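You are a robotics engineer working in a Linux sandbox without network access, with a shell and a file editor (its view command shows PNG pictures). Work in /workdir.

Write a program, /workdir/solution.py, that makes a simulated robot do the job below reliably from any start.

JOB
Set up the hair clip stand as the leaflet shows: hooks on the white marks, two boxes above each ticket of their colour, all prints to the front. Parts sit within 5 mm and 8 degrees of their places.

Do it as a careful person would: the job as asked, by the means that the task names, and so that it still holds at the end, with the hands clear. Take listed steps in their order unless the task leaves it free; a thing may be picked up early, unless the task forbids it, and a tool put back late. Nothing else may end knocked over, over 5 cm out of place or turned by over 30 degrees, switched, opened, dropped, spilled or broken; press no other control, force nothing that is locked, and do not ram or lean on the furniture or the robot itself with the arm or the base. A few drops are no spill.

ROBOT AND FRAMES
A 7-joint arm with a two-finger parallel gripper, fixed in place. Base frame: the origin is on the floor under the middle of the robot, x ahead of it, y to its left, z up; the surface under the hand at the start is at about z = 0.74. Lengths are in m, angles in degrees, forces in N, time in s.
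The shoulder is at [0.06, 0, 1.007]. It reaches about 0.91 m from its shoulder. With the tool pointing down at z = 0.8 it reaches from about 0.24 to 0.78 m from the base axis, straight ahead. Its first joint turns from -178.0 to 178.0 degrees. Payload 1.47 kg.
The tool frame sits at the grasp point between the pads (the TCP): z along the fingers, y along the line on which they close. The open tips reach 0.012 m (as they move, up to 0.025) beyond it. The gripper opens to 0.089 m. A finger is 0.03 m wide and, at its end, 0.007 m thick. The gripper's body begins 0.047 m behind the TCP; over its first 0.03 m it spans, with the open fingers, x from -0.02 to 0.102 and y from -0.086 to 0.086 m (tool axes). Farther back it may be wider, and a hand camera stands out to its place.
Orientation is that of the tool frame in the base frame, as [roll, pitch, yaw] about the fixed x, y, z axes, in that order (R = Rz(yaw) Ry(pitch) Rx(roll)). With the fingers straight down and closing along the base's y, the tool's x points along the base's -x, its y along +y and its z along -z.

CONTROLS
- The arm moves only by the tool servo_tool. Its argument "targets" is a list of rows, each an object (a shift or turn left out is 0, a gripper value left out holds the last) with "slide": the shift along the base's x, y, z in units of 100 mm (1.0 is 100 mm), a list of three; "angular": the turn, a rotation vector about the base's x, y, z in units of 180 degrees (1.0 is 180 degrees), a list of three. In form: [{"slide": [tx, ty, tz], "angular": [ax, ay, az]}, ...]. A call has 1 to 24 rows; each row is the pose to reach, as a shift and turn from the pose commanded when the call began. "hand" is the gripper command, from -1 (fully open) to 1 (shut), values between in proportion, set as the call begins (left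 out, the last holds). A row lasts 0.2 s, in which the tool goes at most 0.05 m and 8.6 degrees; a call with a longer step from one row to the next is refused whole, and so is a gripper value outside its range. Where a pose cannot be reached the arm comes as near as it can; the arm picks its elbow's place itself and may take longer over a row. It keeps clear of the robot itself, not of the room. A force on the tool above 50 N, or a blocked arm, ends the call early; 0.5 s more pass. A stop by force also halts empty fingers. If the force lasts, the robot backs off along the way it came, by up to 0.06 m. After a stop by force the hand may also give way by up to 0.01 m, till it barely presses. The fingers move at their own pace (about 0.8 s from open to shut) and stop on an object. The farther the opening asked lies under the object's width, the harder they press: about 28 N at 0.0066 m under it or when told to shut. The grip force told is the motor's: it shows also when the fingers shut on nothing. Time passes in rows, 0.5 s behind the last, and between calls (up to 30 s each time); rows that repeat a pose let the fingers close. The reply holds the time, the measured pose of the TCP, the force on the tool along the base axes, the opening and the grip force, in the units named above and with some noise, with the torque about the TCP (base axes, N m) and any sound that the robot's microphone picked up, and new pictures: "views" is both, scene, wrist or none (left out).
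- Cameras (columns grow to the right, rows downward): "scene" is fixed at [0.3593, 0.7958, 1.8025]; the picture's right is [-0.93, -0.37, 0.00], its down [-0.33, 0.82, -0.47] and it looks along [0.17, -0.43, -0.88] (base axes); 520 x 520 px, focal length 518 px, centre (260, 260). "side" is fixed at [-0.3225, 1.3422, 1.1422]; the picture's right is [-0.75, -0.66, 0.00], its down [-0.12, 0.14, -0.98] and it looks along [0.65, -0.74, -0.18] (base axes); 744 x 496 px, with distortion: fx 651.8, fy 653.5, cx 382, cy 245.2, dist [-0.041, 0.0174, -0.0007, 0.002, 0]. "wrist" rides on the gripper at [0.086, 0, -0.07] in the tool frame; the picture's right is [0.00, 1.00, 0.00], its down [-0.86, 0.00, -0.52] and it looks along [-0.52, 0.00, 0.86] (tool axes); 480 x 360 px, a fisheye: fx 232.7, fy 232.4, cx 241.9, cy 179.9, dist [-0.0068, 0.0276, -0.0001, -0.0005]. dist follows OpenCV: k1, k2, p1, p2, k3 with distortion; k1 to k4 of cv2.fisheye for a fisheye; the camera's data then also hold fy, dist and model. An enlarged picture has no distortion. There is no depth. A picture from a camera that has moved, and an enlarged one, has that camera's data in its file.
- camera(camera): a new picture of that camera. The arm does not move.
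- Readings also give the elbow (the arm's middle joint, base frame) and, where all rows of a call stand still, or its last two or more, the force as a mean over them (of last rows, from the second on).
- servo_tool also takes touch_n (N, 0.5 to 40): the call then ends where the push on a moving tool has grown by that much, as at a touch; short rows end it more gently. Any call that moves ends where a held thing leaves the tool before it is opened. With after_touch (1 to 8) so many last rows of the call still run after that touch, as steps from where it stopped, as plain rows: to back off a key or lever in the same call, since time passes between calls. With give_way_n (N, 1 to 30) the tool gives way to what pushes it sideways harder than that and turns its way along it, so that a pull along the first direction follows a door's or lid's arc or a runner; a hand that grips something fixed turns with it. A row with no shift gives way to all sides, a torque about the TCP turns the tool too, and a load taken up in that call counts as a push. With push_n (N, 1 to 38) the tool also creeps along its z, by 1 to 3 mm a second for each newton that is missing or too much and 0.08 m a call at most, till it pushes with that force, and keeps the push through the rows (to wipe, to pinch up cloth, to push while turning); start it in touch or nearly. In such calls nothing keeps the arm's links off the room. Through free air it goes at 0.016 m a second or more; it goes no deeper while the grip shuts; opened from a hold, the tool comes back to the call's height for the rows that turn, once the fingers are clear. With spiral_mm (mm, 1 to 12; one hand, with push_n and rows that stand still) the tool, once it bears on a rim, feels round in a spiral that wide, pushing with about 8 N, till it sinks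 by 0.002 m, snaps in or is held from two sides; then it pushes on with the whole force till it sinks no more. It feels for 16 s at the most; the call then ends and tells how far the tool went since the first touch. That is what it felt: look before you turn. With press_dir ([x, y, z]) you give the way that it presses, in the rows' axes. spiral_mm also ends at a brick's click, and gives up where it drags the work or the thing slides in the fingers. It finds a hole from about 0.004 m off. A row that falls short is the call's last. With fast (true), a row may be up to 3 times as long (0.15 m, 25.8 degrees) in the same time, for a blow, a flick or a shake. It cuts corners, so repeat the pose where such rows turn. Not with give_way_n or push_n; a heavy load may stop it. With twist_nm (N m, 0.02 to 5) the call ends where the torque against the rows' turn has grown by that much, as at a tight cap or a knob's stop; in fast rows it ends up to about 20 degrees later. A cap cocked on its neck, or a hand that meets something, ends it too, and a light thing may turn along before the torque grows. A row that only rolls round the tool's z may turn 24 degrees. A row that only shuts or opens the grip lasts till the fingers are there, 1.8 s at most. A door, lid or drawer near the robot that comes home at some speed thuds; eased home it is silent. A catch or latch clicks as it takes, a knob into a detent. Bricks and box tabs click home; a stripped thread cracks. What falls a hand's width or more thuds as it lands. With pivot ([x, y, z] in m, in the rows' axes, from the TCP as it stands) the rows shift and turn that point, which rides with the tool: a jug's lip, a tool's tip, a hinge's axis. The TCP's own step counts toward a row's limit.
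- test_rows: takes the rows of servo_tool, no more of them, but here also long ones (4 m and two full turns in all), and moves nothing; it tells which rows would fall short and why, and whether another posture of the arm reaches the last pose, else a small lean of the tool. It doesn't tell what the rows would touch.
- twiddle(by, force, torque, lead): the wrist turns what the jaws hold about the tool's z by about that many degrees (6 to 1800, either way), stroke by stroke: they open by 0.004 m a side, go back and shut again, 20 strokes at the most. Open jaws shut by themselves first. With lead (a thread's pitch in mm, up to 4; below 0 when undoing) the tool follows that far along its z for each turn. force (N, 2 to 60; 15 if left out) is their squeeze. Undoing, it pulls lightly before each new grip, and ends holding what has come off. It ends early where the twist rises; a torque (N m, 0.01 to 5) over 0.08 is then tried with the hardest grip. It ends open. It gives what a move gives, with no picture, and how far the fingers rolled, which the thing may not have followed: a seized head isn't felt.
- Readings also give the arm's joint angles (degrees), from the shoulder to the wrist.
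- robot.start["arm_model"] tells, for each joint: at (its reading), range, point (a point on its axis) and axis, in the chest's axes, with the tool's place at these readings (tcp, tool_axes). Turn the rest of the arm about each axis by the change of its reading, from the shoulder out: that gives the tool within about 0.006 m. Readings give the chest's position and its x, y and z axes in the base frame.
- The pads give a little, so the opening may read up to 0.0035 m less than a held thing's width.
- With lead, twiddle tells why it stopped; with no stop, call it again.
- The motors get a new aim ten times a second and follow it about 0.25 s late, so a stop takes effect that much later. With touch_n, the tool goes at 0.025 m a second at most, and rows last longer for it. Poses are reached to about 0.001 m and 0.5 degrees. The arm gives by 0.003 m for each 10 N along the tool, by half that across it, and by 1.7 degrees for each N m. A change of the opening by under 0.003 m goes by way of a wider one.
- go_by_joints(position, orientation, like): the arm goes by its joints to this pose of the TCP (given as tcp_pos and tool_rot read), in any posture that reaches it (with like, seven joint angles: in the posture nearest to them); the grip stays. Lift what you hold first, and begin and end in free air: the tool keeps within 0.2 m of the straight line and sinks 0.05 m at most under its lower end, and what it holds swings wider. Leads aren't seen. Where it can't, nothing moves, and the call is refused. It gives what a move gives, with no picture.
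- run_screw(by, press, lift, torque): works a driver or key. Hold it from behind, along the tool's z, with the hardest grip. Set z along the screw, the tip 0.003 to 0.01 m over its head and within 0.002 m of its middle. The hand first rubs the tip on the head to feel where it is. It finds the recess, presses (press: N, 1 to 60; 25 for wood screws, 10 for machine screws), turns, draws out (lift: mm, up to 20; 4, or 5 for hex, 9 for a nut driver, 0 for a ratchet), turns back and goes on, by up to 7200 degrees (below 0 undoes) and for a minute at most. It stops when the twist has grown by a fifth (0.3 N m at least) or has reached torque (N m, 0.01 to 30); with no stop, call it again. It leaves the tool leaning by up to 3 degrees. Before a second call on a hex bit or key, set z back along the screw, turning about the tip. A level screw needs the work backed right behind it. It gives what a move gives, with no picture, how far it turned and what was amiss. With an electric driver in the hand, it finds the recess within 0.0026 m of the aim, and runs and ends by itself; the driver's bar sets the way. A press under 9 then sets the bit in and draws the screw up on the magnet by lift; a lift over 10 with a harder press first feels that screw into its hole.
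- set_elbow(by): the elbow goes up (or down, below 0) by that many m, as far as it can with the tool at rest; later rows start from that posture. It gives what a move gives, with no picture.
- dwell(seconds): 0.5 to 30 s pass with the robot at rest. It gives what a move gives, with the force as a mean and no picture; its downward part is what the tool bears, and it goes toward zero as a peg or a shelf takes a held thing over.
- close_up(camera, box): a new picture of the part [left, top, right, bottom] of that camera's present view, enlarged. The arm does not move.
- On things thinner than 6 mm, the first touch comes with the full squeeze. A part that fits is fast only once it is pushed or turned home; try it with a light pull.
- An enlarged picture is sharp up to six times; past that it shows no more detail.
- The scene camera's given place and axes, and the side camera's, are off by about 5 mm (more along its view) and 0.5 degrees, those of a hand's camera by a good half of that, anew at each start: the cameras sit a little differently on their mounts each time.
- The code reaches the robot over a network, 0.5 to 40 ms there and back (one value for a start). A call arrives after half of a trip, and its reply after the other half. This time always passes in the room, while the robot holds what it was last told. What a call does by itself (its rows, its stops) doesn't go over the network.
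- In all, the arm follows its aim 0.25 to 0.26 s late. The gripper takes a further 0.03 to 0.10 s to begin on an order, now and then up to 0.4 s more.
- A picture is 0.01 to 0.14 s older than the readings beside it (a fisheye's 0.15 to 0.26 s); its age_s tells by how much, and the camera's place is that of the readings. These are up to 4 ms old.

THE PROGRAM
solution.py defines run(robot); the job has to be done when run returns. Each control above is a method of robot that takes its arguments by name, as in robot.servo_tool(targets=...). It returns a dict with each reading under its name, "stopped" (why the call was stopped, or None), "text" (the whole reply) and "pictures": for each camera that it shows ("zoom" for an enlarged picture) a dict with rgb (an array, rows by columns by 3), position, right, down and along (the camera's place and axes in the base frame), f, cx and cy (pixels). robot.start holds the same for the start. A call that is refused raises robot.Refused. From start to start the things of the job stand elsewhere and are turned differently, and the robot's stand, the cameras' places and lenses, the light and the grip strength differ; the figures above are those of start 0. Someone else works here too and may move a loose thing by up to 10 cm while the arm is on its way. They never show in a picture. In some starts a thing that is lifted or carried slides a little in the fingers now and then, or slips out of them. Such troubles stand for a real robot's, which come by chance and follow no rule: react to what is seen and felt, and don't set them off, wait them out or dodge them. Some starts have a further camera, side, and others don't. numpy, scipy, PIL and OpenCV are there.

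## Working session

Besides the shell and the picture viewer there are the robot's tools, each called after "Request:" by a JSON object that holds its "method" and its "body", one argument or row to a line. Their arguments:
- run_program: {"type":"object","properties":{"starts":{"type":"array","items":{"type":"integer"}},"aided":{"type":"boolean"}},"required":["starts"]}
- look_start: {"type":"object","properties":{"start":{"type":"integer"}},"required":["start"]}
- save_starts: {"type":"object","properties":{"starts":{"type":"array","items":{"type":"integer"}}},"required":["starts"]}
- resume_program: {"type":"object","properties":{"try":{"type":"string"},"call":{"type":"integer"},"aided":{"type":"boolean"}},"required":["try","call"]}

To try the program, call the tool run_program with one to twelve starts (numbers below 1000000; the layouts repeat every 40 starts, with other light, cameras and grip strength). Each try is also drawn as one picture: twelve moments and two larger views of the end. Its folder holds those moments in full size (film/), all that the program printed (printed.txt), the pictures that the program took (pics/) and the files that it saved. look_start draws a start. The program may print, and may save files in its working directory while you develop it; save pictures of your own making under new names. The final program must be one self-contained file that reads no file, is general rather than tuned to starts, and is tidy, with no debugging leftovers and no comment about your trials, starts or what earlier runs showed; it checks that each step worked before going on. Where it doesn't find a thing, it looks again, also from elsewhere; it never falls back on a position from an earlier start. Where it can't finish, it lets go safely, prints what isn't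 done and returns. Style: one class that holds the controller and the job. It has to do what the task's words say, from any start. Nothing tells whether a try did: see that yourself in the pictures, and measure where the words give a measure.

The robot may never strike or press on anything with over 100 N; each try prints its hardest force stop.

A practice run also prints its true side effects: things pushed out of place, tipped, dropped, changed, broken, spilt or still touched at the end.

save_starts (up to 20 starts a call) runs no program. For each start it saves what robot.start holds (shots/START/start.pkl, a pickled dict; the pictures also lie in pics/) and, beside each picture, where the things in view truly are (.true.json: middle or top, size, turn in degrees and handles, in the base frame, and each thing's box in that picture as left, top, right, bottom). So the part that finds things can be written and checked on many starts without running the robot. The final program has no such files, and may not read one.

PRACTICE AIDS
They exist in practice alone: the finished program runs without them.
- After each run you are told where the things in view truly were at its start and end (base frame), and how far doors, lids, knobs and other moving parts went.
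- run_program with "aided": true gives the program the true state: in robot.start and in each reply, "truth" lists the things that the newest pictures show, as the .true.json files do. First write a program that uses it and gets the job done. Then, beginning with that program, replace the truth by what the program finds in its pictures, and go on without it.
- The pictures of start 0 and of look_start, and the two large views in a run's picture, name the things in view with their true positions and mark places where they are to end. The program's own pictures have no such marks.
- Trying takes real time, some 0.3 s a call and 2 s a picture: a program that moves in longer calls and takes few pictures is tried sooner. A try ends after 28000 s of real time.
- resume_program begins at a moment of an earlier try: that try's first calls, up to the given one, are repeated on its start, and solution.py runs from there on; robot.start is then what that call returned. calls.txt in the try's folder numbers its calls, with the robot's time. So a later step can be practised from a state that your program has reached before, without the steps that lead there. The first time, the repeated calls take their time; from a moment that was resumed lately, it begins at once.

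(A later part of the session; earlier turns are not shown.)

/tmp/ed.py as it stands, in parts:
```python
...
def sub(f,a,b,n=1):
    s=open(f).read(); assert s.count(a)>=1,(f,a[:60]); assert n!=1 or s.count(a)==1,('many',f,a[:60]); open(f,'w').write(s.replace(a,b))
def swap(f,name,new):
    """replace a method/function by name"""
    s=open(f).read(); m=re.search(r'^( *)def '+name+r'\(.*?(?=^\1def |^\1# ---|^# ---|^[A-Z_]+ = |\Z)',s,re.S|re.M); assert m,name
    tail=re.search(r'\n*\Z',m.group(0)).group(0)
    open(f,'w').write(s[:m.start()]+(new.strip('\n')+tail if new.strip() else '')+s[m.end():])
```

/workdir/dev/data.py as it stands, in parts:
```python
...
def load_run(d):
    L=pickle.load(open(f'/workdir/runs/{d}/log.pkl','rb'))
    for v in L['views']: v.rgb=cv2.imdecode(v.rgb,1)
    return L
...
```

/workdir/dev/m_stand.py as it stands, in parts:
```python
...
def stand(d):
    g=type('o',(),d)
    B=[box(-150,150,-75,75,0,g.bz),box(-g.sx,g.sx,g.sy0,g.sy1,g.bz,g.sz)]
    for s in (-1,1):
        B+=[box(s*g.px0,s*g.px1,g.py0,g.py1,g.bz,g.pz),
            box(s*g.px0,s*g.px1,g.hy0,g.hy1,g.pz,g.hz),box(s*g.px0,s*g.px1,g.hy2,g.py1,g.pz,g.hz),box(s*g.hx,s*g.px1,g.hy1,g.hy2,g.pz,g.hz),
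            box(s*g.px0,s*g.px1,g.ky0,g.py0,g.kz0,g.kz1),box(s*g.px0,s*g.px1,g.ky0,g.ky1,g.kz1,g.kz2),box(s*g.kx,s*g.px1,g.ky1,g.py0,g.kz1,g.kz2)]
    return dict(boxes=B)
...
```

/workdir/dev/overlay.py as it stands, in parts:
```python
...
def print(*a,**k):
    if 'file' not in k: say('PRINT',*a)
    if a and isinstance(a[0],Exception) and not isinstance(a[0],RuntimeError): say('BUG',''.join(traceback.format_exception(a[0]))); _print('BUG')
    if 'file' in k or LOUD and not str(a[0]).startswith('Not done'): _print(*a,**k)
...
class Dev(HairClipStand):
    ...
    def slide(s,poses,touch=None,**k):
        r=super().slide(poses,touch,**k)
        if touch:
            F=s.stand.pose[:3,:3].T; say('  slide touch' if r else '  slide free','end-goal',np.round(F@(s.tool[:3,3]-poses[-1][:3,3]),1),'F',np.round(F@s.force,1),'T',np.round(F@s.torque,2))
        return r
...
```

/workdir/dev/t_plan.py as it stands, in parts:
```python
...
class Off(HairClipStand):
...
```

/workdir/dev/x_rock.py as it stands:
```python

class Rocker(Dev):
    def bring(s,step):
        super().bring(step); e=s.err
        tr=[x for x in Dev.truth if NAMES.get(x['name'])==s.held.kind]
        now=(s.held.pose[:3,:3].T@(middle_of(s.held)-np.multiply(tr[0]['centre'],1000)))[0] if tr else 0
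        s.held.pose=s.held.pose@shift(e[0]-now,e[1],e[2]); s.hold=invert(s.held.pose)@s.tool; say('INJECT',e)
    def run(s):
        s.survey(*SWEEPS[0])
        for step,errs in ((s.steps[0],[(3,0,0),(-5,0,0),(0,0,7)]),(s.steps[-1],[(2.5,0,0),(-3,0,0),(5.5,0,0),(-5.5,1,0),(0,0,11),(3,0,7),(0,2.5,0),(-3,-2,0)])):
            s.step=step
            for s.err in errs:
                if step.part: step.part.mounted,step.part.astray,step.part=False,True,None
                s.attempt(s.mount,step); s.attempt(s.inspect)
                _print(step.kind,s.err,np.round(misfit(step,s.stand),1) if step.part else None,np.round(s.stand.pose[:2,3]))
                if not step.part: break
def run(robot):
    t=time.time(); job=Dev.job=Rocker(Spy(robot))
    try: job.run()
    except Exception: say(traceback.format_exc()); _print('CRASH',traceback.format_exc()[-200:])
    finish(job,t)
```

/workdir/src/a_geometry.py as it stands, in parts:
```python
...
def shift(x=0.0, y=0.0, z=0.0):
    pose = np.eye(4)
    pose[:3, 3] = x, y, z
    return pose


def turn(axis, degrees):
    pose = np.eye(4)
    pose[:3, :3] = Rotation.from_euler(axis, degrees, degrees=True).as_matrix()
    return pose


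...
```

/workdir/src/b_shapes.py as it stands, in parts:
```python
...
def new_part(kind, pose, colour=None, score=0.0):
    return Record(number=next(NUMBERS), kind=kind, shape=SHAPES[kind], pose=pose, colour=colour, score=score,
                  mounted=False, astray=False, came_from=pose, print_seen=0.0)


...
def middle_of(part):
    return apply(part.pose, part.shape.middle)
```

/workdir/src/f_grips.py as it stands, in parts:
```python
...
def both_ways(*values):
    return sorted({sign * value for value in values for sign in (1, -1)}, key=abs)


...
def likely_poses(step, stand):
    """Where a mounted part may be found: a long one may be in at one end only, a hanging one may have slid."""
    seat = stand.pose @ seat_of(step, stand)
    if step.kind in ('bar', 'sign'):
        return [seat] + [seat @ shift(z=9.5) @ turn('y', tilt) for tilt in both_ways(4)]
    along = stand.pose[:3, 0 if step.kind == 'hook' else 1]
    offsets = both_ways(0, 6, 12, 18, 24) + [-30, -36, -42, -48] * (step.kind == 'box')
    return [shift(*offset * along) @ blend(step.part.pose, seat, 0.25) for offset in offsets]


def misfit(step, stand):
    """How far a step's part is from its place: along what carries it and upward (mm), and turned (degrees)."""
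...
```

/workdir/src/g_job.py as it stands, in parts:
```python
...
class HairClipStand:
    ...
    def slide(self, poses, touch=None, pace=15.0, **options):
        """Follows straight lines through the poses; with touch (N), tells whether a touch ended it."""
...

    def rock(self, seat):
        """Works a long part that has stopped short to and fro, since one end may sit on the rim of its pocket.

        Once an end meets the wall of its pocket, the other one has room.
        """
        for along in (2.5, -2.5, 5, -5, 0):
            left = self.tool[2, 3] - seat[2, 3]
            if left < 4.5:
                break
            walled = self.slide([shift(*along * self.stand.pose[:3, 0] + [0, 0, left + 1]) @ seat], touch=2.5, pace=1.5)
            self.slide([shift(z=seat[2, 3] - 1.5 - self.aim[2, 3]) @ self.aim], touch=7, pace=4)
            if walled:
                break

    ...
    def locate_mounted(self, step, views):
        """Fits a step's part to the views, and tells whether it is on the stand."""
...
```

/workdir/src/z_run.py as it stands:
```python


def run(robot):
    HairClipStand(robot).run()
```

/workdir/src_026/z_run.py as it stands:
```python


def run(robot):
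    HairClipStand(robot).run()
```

Request:
{"method": "run_program", "body": {
  "starts": [47,13],
  "aided": true
}}

```text
start 47: the program ran to its end; ended at 380 s after 278 calls; force stops 0; side effects: none; picture: runs/037_start47/film.png
truly, at the start (base frame, m): peg stand middle [0.605, 0.298, 0.85], turned -6.0 degrees; hook bar middle [0.411, 0.615, 0.751], turned 2.0 degrees; header sign middle [0.469, -0.149, 0.775], turned -171.0 degrees; bar hook middle [0.376, 0.507, 0.773], turned -28.0 degrees; hair clip box middle [0.49, 0.011, 0.794], turned -99.0 degrees; hair clip box middle [0.62, -0.011, 0.794], turned -99.0 degrees; bar hook middle [0.425, 0.482, 0.773], turned -28.0 degrees; hair clip box middle [0.446, 0.018, 0.794], turned -99.0 degrees; hair clip box middle [0.577, -0.003, 0.794], turned -99.0 degrees; bar hook middle [0.473, 0.456, 0.773], turned -28.0 degrees; hair clip box middle [0.533, 0.004, 0.794], turned -99.0 degrees; hair clip box middle [0.663, -0.018, 0.794], turned -99.0 degrees
truly, at the end (base frame, m): peg stand middle [0.605, 0.298, 0.85], turned -6.0 degrees; hook bar middle [0.609, 0.328, 0.901], turned -6.0 degrees; header sign middle [0.632, 0.351, 0.872], turned -5.0 degrees; bar hook middle [0.376, 0.507, 0.773], turned -28.0 degrees; hair clip box middle [0.49, 0.011, 0.794], turned -99.0 degrees; hair clip box middle [0.62, -0.011, 0.794], turned -99.0 degrees; bar hook middle [0.425, 0.482, 0.773], turned -28.0 degrees; hair clip box middle [0.446, 0.018, 0.794], turned -99.0 degrees; hair clip box middle [0.577, -0.003, 0.794], turned -99.0 degrees; bar hook middle [0.473, 0.456, 0.773], turned -28.0 degrees; hair clip box middle [0.533, 0.004, 0.794], turned -99.0 degrees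; hair clip box middle [0.663, -0.018, 0.794], turned -99.0 degrees; slotted carton middle [0.555, 0.0, 0.756], turned -99.0 degrees; hook holder middle [0.439, 0.509, 0.762], turned -28.0 degrees
bar (3, 0, 0) [-1.2  0.8  2.1] [606. 298.]
bar (-5, 0, 0) [-1.2  9.4  5.3] [606. 298.]
bar (0, 0, 7) [0.5 0.6 2.6] [606. 298.]
sign (2.5, 0, 0) [-0.4  0.2  0.3] [606. 298.]
sign (-3, 0, 0) [-0.5  0.3  0.4] [606. 298.]
sign (5.5, 0, 0) [1.1 0.3 0.4] [606. 298.]
the sign is not on the stand
sign (-5.5, 1, 0) None [606. 298.]
DONE 380s b0 h0 h0 h0 b0 b0 b0 b0 b0 b0 s0

start 13: the program ran to its end; ended at 392 s after 289 calls; force stops 0; side effects: none; picture: runs/037_start13/film.png
truly, at the start (base frame, m): peg stand middle [0.566, 0.151, 0.85], turned -160.0 degrees; hook bar middle [0.433, 0.617, 0.755], turned -8.0 degrees; header sign middle [0.448, -0.224, 0.775], turned 160.0 degrees; bar hook middle [0.369, 0.39, 0.773], turned 26.0 degrees; hair clip box middle [0.353, -0.093, 0.794], turned -84.0 degrees; hair clip box middle [0.484, -0.079, 0.794], turned -84.0 degrees; bar hook middle [0.419, 0.415, 0.773], turned 26.0 degrees; hair clip box middle [0.309, -0.097, 0.794], turned -84.0 degrees; hair clip box middle [0.441, -0.084, 0.794], turned -84.0 degrees; bar hook middle [0.468, 0.439, 0.773], turned 26.0 degrees; hair clip box middle [0.397, -0.088, 0.794], turned -84.0 degrees; hair clip box middle [0.528, -0.074, 0.794], turned -84.0 degrees; hook holder middle [0.405, 0.442, 0.762], turned 26.0 degrees
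truly, at the end (base frame, m): peg stand middle [0.566, 0.151, 0.85], turned -160.0 degrees; hook bar middle [0.67, -0.062, 0.751], turned -115.0 degrees; header sign middle [0.593, 0.102, 0.981], turned -160.0 degrees; bar hook middle [0.369, 0.39, 0.773], turned 26.0 degrees; hair clip box middle [0.353, -0.093, 0.794], turned -84.0 degrees; hair clip box middle [0.484, -0.079, 0.794], turned -84.0 degrees; bar hook middle [0.419, 0.415, 0.773], turned 26.0 degrees; hair clip box middle [0.309, -0.097, 0.794], turned -84.0 degrees; hair clip box middle [0.441, -0.084, 0.794], turned -84.0 degrees; bar hook middle [0.468, 0.439, 0.773], turned 26.0 degrees; hair clip box middle [0.397, -0.088, 0.794], turned -84.0 degrees; hair clip box middle [0.528, -0.074, 0.794], turned -84.0 degrees
bar (3, 0, 0) [-1.1  0.7  1.9] [567. 151.]
bar (-5, 0, 0) [-2.1  8.5  5.2] [567. 151.]
the bar did not go in
bar (0, 0, 7) None [566. 152.]
sign (2.5, 0, 0) [-1.   0.3  0.3] [567. 151.]
sign (-3, 0, 0) [0.7 0.3 0.3] [567. 152.]
sign (5.5, 0, 0) [2.4 9.6 4.2] [567. 152.]
the sign is not where it was
sign (-5.5, 1, 0) None [566. 152.]
DONE 392s b0 h0 h0 h0 b0 b0 b0 b0 b0 b0 s0
```

```bash
cd /workdir; for r in 47 13; do echo == $r; grep -E "INJECT|slide|inspect|errs|PRINT" runs/037_start$r/trace.txt | awk '/INJECT/{f=1} f{print} /errs/{f=0}' | sed 's/end-goal//; s/slide//; s/  */ /g' | cut -c1-110 | awk '/INJECT/{p=($0 ~ /\(-5, 0, 0\)|\(5.5, 0|\(-5.5|\(0, 0, 7/)} p' | head -48; done
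```

```text
== 47
[142] INJECT (-5, 0, 0)
[147] touch [ 0.6 -0.3 12. ] F [-0.3 0.6 0.2] T [ 0. -0.25 0. ]
[148] touch [-1.1 0. -0.2] F [-0.1 -0.7 -0.5] T [ 0.02 -0.16 -0.01]
[149] touch [ 0.8 0. 12.1] F [-0.3 0.1 0.8] T [-0.02 -0.22 -0.02]
[166] inspect v 37 stand 0.80 ba -1.2 9.4 5.3 s68
[166] errs [-7.3 0.4 -0.1] y-6 t4
[184] INJECT (0, 0, 7)
[187] touch [-0.5 0.1 9. ] F [-0.4 -0. -0.6] T [-0. -0.06 0. ]
[187] touch [-2.9 -0.1 -1. ] F [-0.8 -0.4 1.4] T [-0.05 0.23 0.07]
[188] touch [-0.1 -0.1 9. ] F [-0.2 0.4 0.8] T [0.01 0.25 0.01]
[203] inspect v 49 stand 0.79 ba 0.5 0.6 2.6 s83
[203] errs [0.6 0. 0.5] y-6 t0
[316] INJECT (5.5, 0, 0)
[319] touch [ 0.5 0.7 11.1] F [-0.8 -0.2 0.5] T [-0.01 -0.06 -0.02]
[320] free [ 0.3 0.7 -0.3] F [ 1. 0.2 -0.7] T [ 0.02 0. -0.01]
[321] touch [ 0.8 0.9 11.1] F [ 0. -0.2 -0.2] T [-0.02 -0.13 0.03]
[322] free [-0.3 0.6 -0.8] F [ 0. -0.2 1. ] T [-0.05 0.03 0.01]
[324] touch [-0. 0.8 11.3] F [1. 0. 1.1] T [ 0.01 0.1 -0. ]
[325] free [-1.1 -0.4 -0.6] F [-1. -0.3 -0.4] T [ 0. -0.02 0.04]
[327] free [0.4 0.2 2.2] F [-0.4 -0. 2.6] T [-0.02 -0.42 0.03]
[341] inspect v 85 stand 0.79 ba 0.5 0.5 2.6 s87 | si 1.1 0.3 0.4 s95
[341] errs [ 0.5 -0.1 0.4] y-6 t0 [ 0.6 -0.1 0.3] y-6 t0
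[360] INJECT (-5.5, 1, 0)
[363] touch [ 0.7 1.3 11.8] F [-1.5 -0.2 0.6] T [-0.01 -0.18 -0.01]
[364] free [-0.4 0.4 -0.3] F [-1.7 1.1 2.3] T [ 0.01 -0.19 0.02]
[365] free [0.8 0.3 1.6] F [-0.5 1.3 3.4] T [ 0.03 -0.44 0.01]
[380] PRINT the sign is not on the stand
[380] inspect v 97 stand 0.80 ba 0.4 0.5 2.6 s84
[380] errs [ 0.4 -0.1 0.4] y-6 t0
== 13
[147] INJECT (-5, 0, 0)
[150] touch [-0.1 -1. 11.4] F [-1.2 -0.3 -1.6] T [-0.03 0.1 -0.03]
[150] free [ 0.2 -0.7 -0.4] F [-0. 0.8 -1.1] T [ 0.04 -0.01 -0.09]
[152] touch [ 0.1 -0.4 11.6] F [ 0.1 -0. -0.5] T [-0.02 0.16 -0.12]
[153] touch [ 4.8 -0.6 -1.1] F [ 0.9 0.6 -0.9] T [ 0.01 0.11 -0.02]
[154] touch [-0.1 -0.8 11.6] F [ 0.3 0.8 -1. ] T [ 0.02 0.11 -0.11]
[170] inspect v 37 stand 0.81 ba -2.1 8.5 5.2 s63
[170] errs [-8.5 1.2 -0.8] y-160 t4
[186] INJECT (0, 0, 7)
[191] touch [-0.6 -0.9 17.6] F [ 1. 1.9 -2. ] T [0.07 0.02 0.04]
[192] touch [-2.5 -0.9 -0.6] F [-0.6 1.8 -1.2] T [0. 0.03 0.01]
[193] touch [-0.6 -0.9 16. ] F [2.1 0.6 2.2] T [ 0.03 -0.28 0.01]
[197] touch [-0.3 -1.6 15.9] F [-0.7 -3.4 -1.6] T [-0.06 0.15 -0.04]
[198] touch [-2.3 -1.7 -1. ] F [-0.7 -3.3 -1.5] T [-0.09 0.13 -0.14]
[199] touch [-0.4 -1.6 15.8] F [ 0.5 -3.4 -0.4] T [-0.08 0.17 0. ]
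[204] touch [-0.7 0.5 15.6] F [ 2.2 -0.3 0.1] T [-0.03 0.11 0.03]
[205] touch [-3.2 0.5 -0.9] F [-0.2 0.2 -1.9] T [-0. 0.08 -0.02]
[206] touch [-0.7 0.5 15.5] F [0.7 0.7 0.6] T [ 0.01 -0.27 0.04]
[211] touch [-0.7 -3. 17.6] F [ 1.1 -1.8 -1.3] T [-0.02 -0.02 -0.08]
[213] touch [-0.9 -2.9 -0.7] F [-1.5 -1.6 -1.5] T [ 0.01 0.02 -0.07]
[214] touch [-0.3 -2.9 15.3] F [ 1.4 -0.7 -0.5] T [-0.06 -0.03 -0.08]
[219] touch [-0.5 2. 25.7] F [ 0.1 1. -2.3] T [-0.01 0.04 -0.01]
[220] free [-0.9 2.1 -0.2] F [-0.1 0.6 -1.9] T [-0. -0.01 0.03]
[221] touch [-1.6 2.2 15.5] F [ 0.1 -0.5 -1.2] T [-0.04 -0.01 0. ]
[223] touch [2. 1.9 0.2] F [ 0.6 0.4 -0.9] T [-0.01 -0.02 0.08]
[224] touch [-0.2 1.9 15.5] F [ 0.5 0.7 -0.3] T [-0.05 0.13 0.09]
[228] PRINT the bar did not go in
[234] free [-0.7 -0.1 1.7] F [-0.1 -0.7 1.5] T [-0.3 0.29 -0.03]
[246] inspect v 49 stand 0.86 
[246] errs 
[348] INJECT (5.5, 0, 0)
[351] touch [-1.4 -0.2 11.9] F [ 0.1 -0.6 1. ] T [-0.03 0.13 -0.09]
[352] free [-0.1 0.3 -0.4] F [ 0.6 -1.5 -0.2] T [-0.09 0.14 -0.08]
[353] touch [-0.5 0.4 12. ] F [ 2.1 -0.7 1.7] T [-0.05 0.2 -0.07]
[354] free [ 0.1 -1.1 -0.4] F [ 0.3 -0.1 0.4] T [-0. 0.11 -0.02]
[356] touch [ 0.1 0.3 11.9] F [ 0.1 -1.3 1.1] T [-0.08 0.19 -0.02]
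[357] touch [-6. 0.2 -0.2] F [ 0.4 -0.9 1.3] T [-0.09 0.16 -0.08]
[358] touch [-1.9 0.2 11.6] F [-0.9 -0.8 0.9] T [-0.07 0.01 0. ]
[371] inspect v 83 stand 0.83 si 2.4 9.6 4.2 s25
[371] errs [9.8 0.2 0.4] y-160 t4
```

```bash
cd /workdir; python3 - <<'E'
exec(open('/workdir/dev/ed.py').read())
swap('src/g_job.py','rock','''    def rock(self, seat):
        """Works a long part that has stopped short to and fro, since one end may sit on the rim of its pocket."""
        for along in (3, -3, 0):
            left = self.tool[2, 3] - seat[2, 3]
            if left > 4.5:
                beside = shift(*along * self.stand.pose[:3, 0]) @ seat
                self.slide([shift(z=3) @ self.aim, shift(z=left + 3) @ beside], touch=7, pace=2)
                self.slide([shift(z=-1.5) @ beside], touch=7, pace=4)
''')
sub('src/f_grips.py',"""        return [seat] + [seat @ shift(z=9.5) @ turn('y', tilt) for tilt in both_ways(4)]
""","""        return [seat] + [seat @ shift(x, 0, 9.5) @ turn('y', -4 * np.sign(x)) for x in both_ways(2.5, 6, 9.5)]
""")
E
grep -n "^MOUNTED\|^PLAY" -A2 src/e_find.py | cut -c1-160; sed -i "s/\[(3,0,0),(-5,0,0),(0,0,7)\]/[(3,0,0),(-6.5,0,0),(0,0,7)]/; s/(5.5,0,0),(-5.5,1,0)/(6,0,0),(-2,1,0)/" dev/x_rock.py
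cat > /tmp/q.py <<'E'
exec(open('/workdir/dev/t_plan.py').read())
for d,n,kind in (('036_start47',152,'sign'),('036_start47',164,'sign'),('037_start13',83,'sign'),('037_start13',37,'bar'),('037_start47',37,'bar')):
    L=load_run(d); J=Off(d); e=[e for e in L['log'] if e[0]=='fit' and e[1][0]==n and len(e)==5][0]; V=[L['views'][i] for i in e[1]]
    for v,c in zip(V,e[4]): v.camera=c
    J.stand=new_part(*e[3][0]); P=[new_part(*p) for p in e[2]]; J.parts=P+[J.stand]; st=J.steps[0 if kind=='bar' else -1]; st.part=p=[p for p in P if p.kind==kind][0]; old=middle_of(p)
    ok=J.locate_mounted(st,V); print(d,n,ok,np.round(misfit(st,J.stand),1),round(p.support,2),'moved',np.round(p.pose[:3,:3].T@(middle_of(p)-old),1))
E
python3 /tmp/q.py
```

```text
217:PLAY = [2, 2, 2, 2, 1, 1]
218:MOUNTED = {'bar': [2, 0.02, 0.8, 2, 0.2, 0.02], 'hook': [3, 1, 1.5, 3, 0.5, 0.5],
219-           'box': [1.5, 3, 1.5, 1.5, 1.5, 3], 'sign': [2, 0.5, 0.3, 1, 0.2, 0.2]}
220-HELD = {'bar': [3, 0.1, 5, 0.1, 3, 0.1], 'hook': [0.3, 0.1, 5, 0.1, 0.2, 0.1], 'box': [0.3, 0.1, 5, 0.1, 0.2, 0.1],
036_start47 152 True [3.  9.8 4. ] 0.32 moved [ 6.3  0.1 -0.3]
036_start47 164 True [7.7 9.8 4. ] 0.29 moved [ 9.8  0.3 -0.6]
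037_start13 83 True [-8.1 10.   4.3] 0.9 moved [-10.6   0.2  -0.4]
037_start13 37 True [6.  9.5 4.8] 0.34 moved [8.2 0.  0.4]
037_start47 37 True [ 6.9 10.2  5.2] 0.34 moved [8.2 0.  0.2]
```

```bash
cd /workdir && ls && wc -l src/*.py && cat build.sh && ls dev && cat dev/x_rock.py
```

```text
__pycache__
build.sh
dev
layouts.py
pics
runs
shots
solution.py
src
src_015
src_019
src_026
start0
v
   210 src/a_geometry.py
   119 src/b_shapes.py
    43 src/c_vision.py
   121 src/d_fit.py
   142 src/e_fallen.py
   226 src/e_find.py
   211 src/f_grips.py
  1001 src/g_job.py
     4 src/z_run.py
  2077 total
#!/bin/bash
cd /workdir
if [ "$1" = final ]; then cat src/[a-y]_*.py src/z_run.py > solution.py
else cat src/[a-y]_*.py dev/overlay.py $1 > solution.py
 sed -i "s/^def say(\*a): .*/OUT=open('trace.txt','w')\ndef say(*a): print(f'[{Dev.now:.0f}]',*a,file=OUT,flush=True)/" solution.py
fi
python3 -c "import time;t=time.time();exec(open('solution.py').read());print('load',round(time.time()-t,1))"; rm -rf ov trace.txt
__pycache__
base.py
cal0.npy
crop.py
data.py
ed.py
env.py
geo.py
ins.py
judge.py
kin.py
m_hook.py
m_hook2.py
m_stand.py
m_stand2.py
meas.py
mont.py
overlay.py
resume.txt
shapefit.py
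sheet.py
t_drop.py
t_fallen.py
t_plan.py
t_print.py
t_stock.py
t_tumble.py
x_bias.py
x_calib.py
x_dragtest.py
x_drop.py
x_fold.py
x_insp.py
x_leaf.py
x_print.py
x_probe.py
x_resume.py
x_rock.py
x_upto.py

class Rocker(Dev):
    def bring(s,step):
        super().bring(step); e=s.err
        tr=[x for x in Dev.truth if NAMES.get(x['name'])==s.held.kind]
        now=(s.held.pose[:3,:3].T@(middle_of(s.held)-np.multiply(tr[0]['centre'],1000)))[0] if tr else 0
        s.held.pose=s.held.pose@shift(e[0]-now,e[1],e[2]); s.hold=invert(s.held.pose)@s.tool; say('INJECT',e)
    def run(s):
        s.survey(*SWEEPS[0])
        for step,errs in ((s.steps[0],[(3,0,0),(-6.5,0,0),(0,0,7)]),(s.steps[-1],[(2.5,0,0),(-3,0,0),(6,0,0),(-2,1,0),(0,0,11),(3,0,7),(0,2.5,0),(-3,-2,0)])):
            s.step=step
            for s.err in errs:
                if step.part: step.part.mounted,step.part.astray,step.part=False,True,None
                s.attempt(s.mount,step); s.attempt(s.inspect)
                _print(step.kind,s.err,np.round(misfit(step,s.stand),1) if step.part else None,np.round(s.stand.pose[:2,3]))
                if not step.part: break
def run(robot):
    t=time.time(); job=Dev.job=Rocker(Spy(robot))
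    try: job.run()
    except Exception: say(traceback.format_exc()); _print('CRASH',traceback.format_exc()[-200:])
    finish(job,t)
```

```bash
cd /workdir && sed -n 1,420p src/g_job.py
```

```text
# ---------------------------------------------------------------- the controller and the job

class HairClipStand:
    """Drives the arm, keeps track of the parts on the table, and does the leaflet's steps.

    A step that goes wrong raises an error, and is tried again from a new look.
    """

    def __init__(self, robot):
        self.robot, self.arm = robot, read_arm(robot.start)
        self.note(robot.start)
        self.aim = self.tool
        self.camera_on_tool = invert(self.tool) @ read_view(robot.start['pictures']['wrist']).given
        self.mount_error = np.eye(4)
        self.table_rgb = self.table = self.bare = self.free_radius = self.stand = None
        self.step = self.in_work = self.held = self.held_width = self.hold = None
        self.parts, self.steps, self.touched_stand = [], [], False

    # ------------------------------------------------------------ moving

    def note(self, reply):
        self.tool = shift(*np.multiply(reply['tcp_pos'], 1000)) @ turn('xyz', reply['tool_rot'])
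        self.joints, self.opening = np.array(reply['joint angles']), reply['opening'] * 1000
        return reply

    def moved(self, reply):
        """Takes in a move's readings and makes sure that a held part is still there."""
        self.note(reply)
        if self.held:
            self.held.came_from, self.held.pose = self.held.pose, self.tool @ invert(self.hold)
            if self.opening < 0.5 * self.held_width:
                self.aim, lost, self.held = self.tool, self.held, None
                raise RuntimeError(f'the {lost.kind} slipped out of the fingers')
        return reply['stopped']

    def jump(self, pose, joints, splits=3):
        """Goes to a pose in free air by the joints; if refused, in shorter moves, and the shortest in a line."""
        try:
            reply = self.robot.go_by_joints(
                position=list(pose[:3, 3] / 1000), like=list(joints),
                orientation=list(Rotation.from_matrix(pose[:3, :3]).as_euler('xyz', degrees=True)))
        except self.robot.Refused:
            if not splits:
                return self.slide([pose])
            halfway = (self.joints + joints) / 2
            self.jump(forward(self.arm, halfway[None])[0][0], halfway, splits - 1)
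            return self.jump(pose, joints, splits - 1)
        self.aim = pose
        if self.moved(reply) or difference(self.tool, pose)[0] > 6:
            self.aim = self.tool
            raise RuntimeError('a move through free air was stopped')

    def slide(self, poses, touch=None, pace=15.0, **options):
        """Follows straight lines through the poses; with touch (N), tells whether a touch ended it."""
        start, path = self.aim, [self.aim]
        for pose in poses:
            distance, angle = difference(path[-1], pose)
            count, origin = max(1, int(np.ceil(max(distance / pace, angle / 5)))), path[-1]
            path += [blend(origin, pose, k / count) for k in range(1, count + 1)]
        rows = [{'slide': list((pose[:3, 3] - start[:3, 3]) / 100),
                 'angular': list(to_step(pose @ invert(start))[3:] / np.pi)} for pose in path[1:25]]
        reply = self.robot.servo_tool(targets=rows, **options, **({'touch_n': touch} if touch else {}))
        self.aim = path[len(rows)]
        if self.moved(reply):
            passed = [blend(a, b, share) for a, b in zip(path, path[1:]) for share in np.linspace(0, 1, 30)]
            self.aim = min(passed, key=lambda pose: np.linalg.norm(pose[:3, 3] - self.tool[:3, 3]))
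            if not touch:
                raise RuntimeError('the hand met something on its way')
            return True
        return self.slide(path[25:], touch, pace, **options) if len(path) > 25 else False

    def trim(self):
        """Takes out what the arm has left between its aim and its place."""
        for _ in range(2):
            miss = self.aim[:3, 3] - self.tool[:3, 3]
            if not 0.7 < np.linalg.norm(miss) < 5:
                break
            self.moved(self.robot.servo_tool(targets=[{'slide': list(0.8 * miss / 100)}] * 2))

    def line_up(self, pose):
        """Comes to a nearby pose in free air as exactly as the arm can."""
        (joints,), (strain,) = inverse(self.arm, pose[None], self.joints[None])
        if np.isinf(strain) or difference(self.tool, pose)[1] > 20:
            raise RuntimeError('the hand cannot be lined up')
        self.jump(pose, joints)
        self.trim()

    def set_opening(self, opening):
        hand = float(np.clip(1 - opening / 44.5, -1, 1))
        self.note(self.robot.servo_tool(targets=[{}], hand=hand))

    def obstacles(self, *but):
        """The table, which the fingertips may graze, the robot's own column and every part that is not in the hand."""
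        x, y, z = self.arm.shoulder
        room = solids(np.eye(4), [block(-1500, 1500, -1500, 1500, TABLE_Z - 100, TABLE_Z - 1.3),
                                  block(x - 80, x + 80, y - 80, y + 80, TABLE_Z, z + 70)])
        others = [solids(part.pose, part.shape.body) for part in self.parts if part not in (*but, self.held)]
        return tuple(map(np.concatenate, zip(room, *others)))

    def leeway(self, joints):
        """Tool poses for rows of joint angles, and the least gap of hand, load and arm at each."""
        poses, obstacles = forward(self.arm, joints)[0], self.obstacles()
        gaps = np.minimum(clearance(poses, hand_blocks(self.opening), obstacles),
                          arm_clearance(self.arm, joints, obstacles))
        if self.held:
            gaps = np.minimum(gaps, clearance(poses @ invert(self.hold), self.held.shape.body, obstacles))
        return poses, gaps

    def margins_along(self, stops):
        """About the ratio of room left to room needed, all along a way by the joints through these postures."""
        weights = np.array([1, 1, 1, 1, 0.4, 0.4, 0.25]) / 1.2
        joints = np.concatenate([np.linspace(a, b, int(np.abs((b - a) * weights).max()) + 2)
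                                 for a, b in zip(stops, stops[1:])])
        poses, gaps = self.leeway(joints)
        needed = np.full(len(gaps), 35.0)
        for end in (0, -1):
            away = np.linalg.norm(poses[:, :3, 3] - poses[end, :3, 3], axis=1)
            needed = np.minimum(needed, 0.7 * gaps[end] + 0.15 * away)
        return 1 + (gaps - needed) / np.maximum(needed, 3)

    def raised(self, joints, height):
        """A posture with the tool lifted to a height, and drawn in as far as the reach asks."""
        pose = forward(self.arm, joints[None])[0][0]
        inward = unit((self.arm.shoulder - pose[:3, 3]) * [1, 1, 0])
        options = np.array([shift(*inward * pull + [0, 0, max(0, height - pose[2, 3])]) @ pose
                            for pull in (0, 25, 50, 100, 150, 200, 250)])
        found, strain = inverse(self.arm, options, np.tile(joints, (len(options), 1)))
        usable = np.isfinite(strain) & (np.abs(found - joints).max(1) < 90)
        return found[usable.argmax()] if usable.any() else joints

    def clearest(self, ways):
        """The first of the ways that has room enough, else the one that has the most, with its margin."""
        best = None, -np.inf
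        for way in ways:
            best = max(best, (way, self.margins_along(way).min()), key=lambda choice: choice[1])
            if best[1] >= 1:
                break
        return best

    def lead_out(self, joints):
        """A posture near this one, back along the tool or to a side, from which the way up is free."""
        pose = forward(self.arm, joints[None])[0][0]
        offsets = [-distance * pose[:3, 2] for distance in (60, 120, 180)]
        offsets += [apply(turn('z', heading), [distance, 0, 10]) for distance in (60, 130) for heading in range(0, 360, 45)]
        poses = np.array([shift(*offset) @ pose for offset in offsets])
        found, strain = inverse(self.arm, poses, np.tile(joints, (len(poses), 1)))
        stops = [joints, *found[np.isfinite(strain)]]
        return self.clearest([joints, stop, self.raised(stop, TABLE_Z + 380)] for stop in stops)[0][1]

    def ways_between(self, start, end):
        """Ways from one posture to another, from the straight one to ever higher ones."""
        yield [start, end]
        for height in TABLE_Z + np.array([160, 220, 280, 340, 400, 460]):
            up, over = self.raised(start, height), self.raised(end, height)
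            yield from ([start, up, end], [start, over, end], [start, up, over, end])

    def bent(self, way):
        """The way with twice the stops, moved about at random wherever that leaves it more room."""
        way, random, least = np.array(way), np.random.default_rng(0), np.inf
        trial = way = np.insert(way, range(1, len(way)), (way[1:] + way[:-1]) / 2, axis=0)
        low, high = np.maximum(self.arm.limits[:, 0] + 8, [-180] * 3 + [30] + [-180] * 3), self.arm.limits[:, 1] - 8
        for _ in range(400):
            margins = self.margins_along(trial)
            cost = (np.maximum(0, 1 - margins) ** 2).sum() + len(margins) / 200
            if cost < least:
                way, least = trial, cost
                if margins.min() > 0.7:
                    break
            trial, (first, last) = way.copy(), np.sort(random.integers(1, len(way) - 1, 2))
            change = random.normal(size=7) * random.choice([0, 0, 2, 5, 15], 7)
            trial[first:last + 1] = np.clip(trial[first:last + 1] + change, low, high)
        return way

    def way_to(self, joints):
        """A way to a posture and its margin: a plain one, else one that leads out from under things, or a bent one."""
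        ways = list(self.ways_between(self.joints, joints))
        way, margin = self.clearest(ways)
        if margin < 1:
            inner = self.ways_between(self.lead_out(self.joints), self.lead_out(joints))
            ways += [[self.joints, *stops, joints] for stops in inner]
            way, margin = self.clearest([way, *ways[len(ways) // 2:]])
        for plain in (way, ways[-1]):
            if margin < 0.5:
                way, margin = self.clearest([way, self.bent(plain)])
        return way, margin

    def lift_clear(self):
        """Rises gently from between things, as long as that brings nothing nearer."""
        for _ in range(4):
            poses = np.array([shift(z=z) @ self.aim for z in (0, 10, 20)])
            _, gaps = self.leeway(inverse(self.arm, poses, np.tile(self.joints, (3, 1)))[0])
            if gaps[0] > 8 or gaps.min() < gaps[0] - 1 or self.slide(poses[-1:], touch=4):
                break

    def travel(self, pose, joints):
        """Goes to a pose by the lowest way that keeps clear of everything known."""
        self.lift_clear()
        way, margin = self.way_to(joints)
        if margin < 0.3:
            raise RuntimeError('there is no clear way')
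        stops = []
        for a, b in zip(way, way[1:]):
            stops += list(np.linspace(a, b, int(np.ceil(np.abs(b - a)[:6].max() / 75 - 0.01)) + 1)[1:])
        for stop in stops[:-1]:
            self.jump(forward(self.arm, stop[None])[0][0], stop)
        self.jump(pose, joints)

    # ------------------------------------------------------------ looking

    def wrist_view(self, picture):
        view = read_view(picture)
        view.camera, view.tool, view.opening = view.given @ self.mount_error, self.tool, self.opening
        return view

    def look(self):
        """A picture from the hand, once the arm has come to rest."""
        reply = self.robot.servo_tool(targets=[{}], views='wrist')
        self.moved(reply)
        return self.wrist_view(reply['pictures']['wrist'])

    def zoom(self, view, points, margin=12.0):
        """An enlarged picture of the points in the view just taken."""
        pixels, size = project(view, points), np.array(view.rgb.shape[1::-1])
        half = np.clip(np.ptp(pixels, axis=0).max() / 2 + margin, 40, 120)
        centre = np.clip((pixels.min(0) + pixels.max(0)) / 2, half, size - half)
        reply = self.robot.close_up(camera='wrist', box=[float(edge) for edge in np.r_[centre - half, centre + half]])
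        return self.wrist_view(reply['pictures']['zoom'])

    def look_at(self, target, heading, tilt, distance, high=0):
        """Looks at a point from as nearly as it can the given way: heading and tilt of the line of sight.

        The point comes to lie `high` degrees above the middle of the picture, away from the fingers.
        """
        options = list(itertools.product((0, -25, 25, -50, 50, 180), (0, -12, -24, 10), range(0, 360, 45), (1, 1.25)))
        sights = np.array([turn('z', heading + swing) @ turn('y', -tilt - nod) @ DOWN for swing, nod, _, _ in options])
        poses = np.array([shift(*target) @ sight @ turn('z', 90 + roll) @ shift(z=-distance * scale)
                          for sight, (_, _, roll, scale) in zip(sights, options)])
        poses = poses @ turn('x', -high) @ invert(self.camera_on_tool)
        lean = np.degrees(np.arccos(np.clip(-poses[:, 2, 2], -1, 1)))
        costs = (np.degrees(np.arccos(np.clip(sights[:, :3, 2] @ sights[0, :3, 2], -1, 1))) / 6 + lean / 25
                 + [4 * (scale - 1) for *_, scale in options])
        wrists = poses[:, :3, 3] - 150 * poses[:, :3, 2]
        indoors = on_table(wrists, self.table, 70) | (np.linalg.norm((wrists - self.arm.shoulder)[:, :2], axis=1) < 500)
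        poses, costs = poses[indoors & (lean < 65)], costs[indoors & (lean < 65)]
        joints, strain = postures(self.arm, poses)
        costs += strain + np.abs(joints - self.joints).max(1) / 150
        costs[self.leeway(joints)[1] < 25] = np.inf
        if not np.isfinite(costs).any():
            raise RuntimeError('there is no place to look from')
        self.travel(poses[costs.argmin()], joints[costs.argmin()])
        return self.look()

    def heading_of(self, point):
        return np.degrees(np.arctan2(*(point - self.arm.shoulder)[1::-1]))

    def read_colours(self, views, covered=()):
        for view in views:
            if not hasattr(view, 'colours'):
                view.colours = colour_maps(view.rgb, self.table_rgb)
            view.open = open_pixels(view, covered)

    def others(self, part):
        return [other for other in self.parts if other is not part]

    def of_kind(self, *kinds):
        return [part for part in self.parts if part.kind in kinds]

    def loose(self, kind, colour):
        return [part for part in self.of_kind(kind) if part.colour == colour and not part.mounted]

    def look_closely(self, part):
        """A picture of a part from where the hand is, and an enlarged one."""
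        view = self.look()
        return [view, self.zoom(view, apply(part.pose, part.shape.points))]

    def look_around(self, target, distance, tilt=22, swings=(70, 180, -70)):
        """Pictures of a place from several sides, which differ with each try at a step."""
        heading, high = self.heading_of(target) + (25 * (self.step.tries % 3 - 1) if self.step else 0), 12 * bool(self.step)
        return [self.look_at(target, heading + swing, tilt, distance, high) for swing in swings]

    def refit(self, part, views, slack, least=0.55, **options):
        """Fits a part to the views, and tells whether it is about where it was taken to be."""
        before = part.pose
        fit_edges([part], views, slack, self.others(part), **options)
        if part.support < least:
            part.pose = before
        elif part is self.stand:
            pose, part.pose = part.pose, before
            self.shift_stand(pose)
        return part.support >= least

    def turn_to_print(self, part, views):
        """Turns a part's model round if these views and earlier ones show its print on the other side; tells if so."""
        evidence = part.print_seen + print_evidence(views, part, self.parts)
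        wrong = evidence < -0.06
        if wrong:
            part.pose = part.pose @ turn('z', 180)
        part.print_seen = min(-evidence if wrong else evidence, 0.15)
        return wrong

    # ------------------------------------------------------------ finding the parts

    def find(self, views, kind, colour=None, wanted=1, centre=None, radius=None):
        """The best few places of a kind of part, over the whole table or, from close views, about a centre."""
        close = centre is not None and kind in HOLDERS
        if centre is None:
            centre, radius = (self.table.min(0) + self.table.max(0)) / 2, np.ptp(self.table, axis=0).max() / 2
        taken = [part for part in self.parts if HOLDERS.get(kind) != part.kind and HOLDERS.get(part.kind) != kind
                 and not part.mounted and part is not self.held]

        def allowed(places):
            free = on_table(places, self.table, -40 if kind == 'leaflet' else -10)
            return free & (distance_to(places + [0, 0, 5], bodies_of(taken)).min(-1) > 4) if taken else free

        found = [part for rest in RESTS.get(kind, [np.eye(4)])
                 for part in candidates(views, kind, colour, rest, centre, radius, allowed, 2 + 2 * wanted)]
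        for part in found:
            fit_edges([part], views, LOOSE if close else STANDING, self.parts if close else self.of_kind('stand'))
        best = []
        for part in sorted(found, key=lambda part: -part.score - part.support):
            least_support, least_merit, least_seen = (*SURE[kind], LEAST_SEEN) if close else (0, 0.9, 0)
            sure = part.support > least_support and part.score + part.support > least_merit and part.seen > least_seen
            if sure and all(apart(part, other) for other in best + self.of_kind(kind)):
                best.append(part)
        for part in best[:wanted]:
            if kind in ('box', 'sign', 'leaflet') and part.pose[:2, 1] @ (part.pose[:3, 3] - self.arm.shoulder)[:2] < 0:
                part.pose = part.pose @ turn('z', 180)
        return best[:wanted]

    def find_fallen(self, views, kind, colour, centre, guesses):
        """The likeliest places of missing parts that rest any way up on the things known, or stick in their holder."""
        scene = Record(table=self.table, parts=self.parts, grounds=self.obstacles(),
                       firm=self.obstacles(*self.of_kind(HOLDERS[kind])))
        found = tumbled(views, kind, colour, centre, scene) + [part for part in guesses if part.colour == colour]
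        fitted = []
        for _ in range(3):
            for part in found:
                part.astray = True
                fit_edges([part], views, TUMBLED, self.parts)
            fitted += [part for part in found if part.seen > LEAST_SEEN and part.support > 0.35]
            fitted.sort(key=lambda part: 12 / part.seen - part.support - 0.15 * part.score)
            leaders = [part for part in fitted[:2] if part in found and fitted[0].support < 0.78]
            found = [new_part(kind, part.pose @ change, colour, part.score)
                     for part in leaders for change in look_alikes(kind)]
            found = [part for part in found if resting([part.pose], part.shape, scene, 12)[0]]
        best = []
        for part in fitted:
            if part.support > (0.45 if resting([part.pose], part.shape, scene, 6.5)[0] else SURE[kind][0] + 0.08):
                best += [part] * all(apart(part, other) for other in best + self.of_kind(kind))
        return best[:self.missing(kind)[colour]]

    def sweep(self, radius, height):
        """Pictures of the whole table from an arc high above it."""
        scene = read_view(self.robot.start['pictures']['scene'])
        green = table_pixels(scene.rgb)
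        self.table_rgb = np.median(scene.rgb[green], axis=0)
        rays = np.c_[(np.argwhere(green)[::20, ::-1] - scene.centre) / scene.focal, np.ones(green.sum())[::20]]
        rays = rays @ scene.camera[:3, :3].T
        points = scene.camera[:3, 3] + rays * (TABLE_Z - scene.camera[2, 3]) / rays[:, 2:]
        right, left = np.percentile([self.heading_of(point) for point in points], [2, 98])
        views = []
        for heading in np.linspace(left - 10, right + 10, 5):
            pose = (shift(*self.arm.shoulder[:2]) @ turn('z', heading) @ shift(radius, 0, TABLE_Z + height)
                    @ turn('y', -35) @ turn('z', 180) @ DOWN)
            self.travel(pose, postures(self.arm, [pose])[0][0])
            views.append(self.look())
        self.table_rgb = np.median(np.concatenate([view.rgb[table_pixels(view.rgb)] for view in views]), axis=0)
        return views

    def survey(self, radius, height):
        """Finds the things on the table, measures the stand, and lists the steps by its tickets."""
        views = self.sweep(radius, height)
        self.parts = []
        self.read_colours(views)
        self.bare, self.free_radius = bare_table(views)
        self.table = cv2.convexHull(self.bare[:, :2].astype(np.float32))[:, 0]
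        for kind in ('stand', 'leaflet'):
            self.parts += self.find(views, kind)
            self.read_colours(views, self.parts)
        if not self.of_kind('stand'):
            raise RuntimeError('the stand was not found')
        self.stand, = self.of_kind('stand')
        self.study_stand(views)
        tickets = self.read_tickets()
        for kind in ('carton', 'hook holder', 'sign'):
            self.parts += self.find(views, kind)
        for sign in self.of_kind('sign'):
            self.parts += self.find(views, 'sign holder', centre=middle_of(sign), radius=130)
        for kind in ('bar holder', 'bar'):
            self.parts += self.find(views, kind)
        for kind in ('box', 'sign', 'hook'):
            for part in self.of_kind(HOLDERS[kind]) or self.of_kind(kind):
                self.take_stock(middle_of(part), kind)
        self.steps = list_steps(tickets, self.remote_marks())

    def remote_marks(self):
        """The marks at which the tip of a hook is all but out of the arm's reach."""
        tips = apply(self.stand.pose @ BAR_SEAT, ROD[-1] + np.outer(MARKS, [1, 0, 0]))
        return np.compress(np.linalg.norm((tips - self.arm.shoulder)[:, :2], axis=1) > 685, MARKS)

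    def find_standing(self, views, kind, place, known):
        """Finds the missing parts of a kind that stand upright, even half hidden where they were, and their holder.

        It keeps back and returns those that have turned up elsewhere and may yet lie another way up.
        """
        self.read_colours(views, self.of_kind('stand', 'leaflet'))
        if not self.of_kind(HOLDERS[kind]):
            self.parts += (self.find(views, HOLDERS[kind], centre=place, radius=200)
                           or [part for part in known if part.kind == HOLDERS[kind]])
        known = [part for part in known if part.kind == kind]
        for colour in self.missing(kind):
            self.parts += self.find(views, kind, colour, self.missing(kind)[colour], place, 200)
        if not self.step:
            return []
        doubtful = [part for part in self.loose(kind, self.step.colour)
                    if all(apart(part, other, 8) for other in known) and part.support < 0.82]
        for part in known:
            if self.missing(kind)[part.colour] and all(apart(part, other) for other in self.of_kind(kind)):
                self.parts += [part] * bool(self.refit(part, views, LOOSE, 0.48))
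        self.parts = [part for part in self.parts if part not in doubtful]
```

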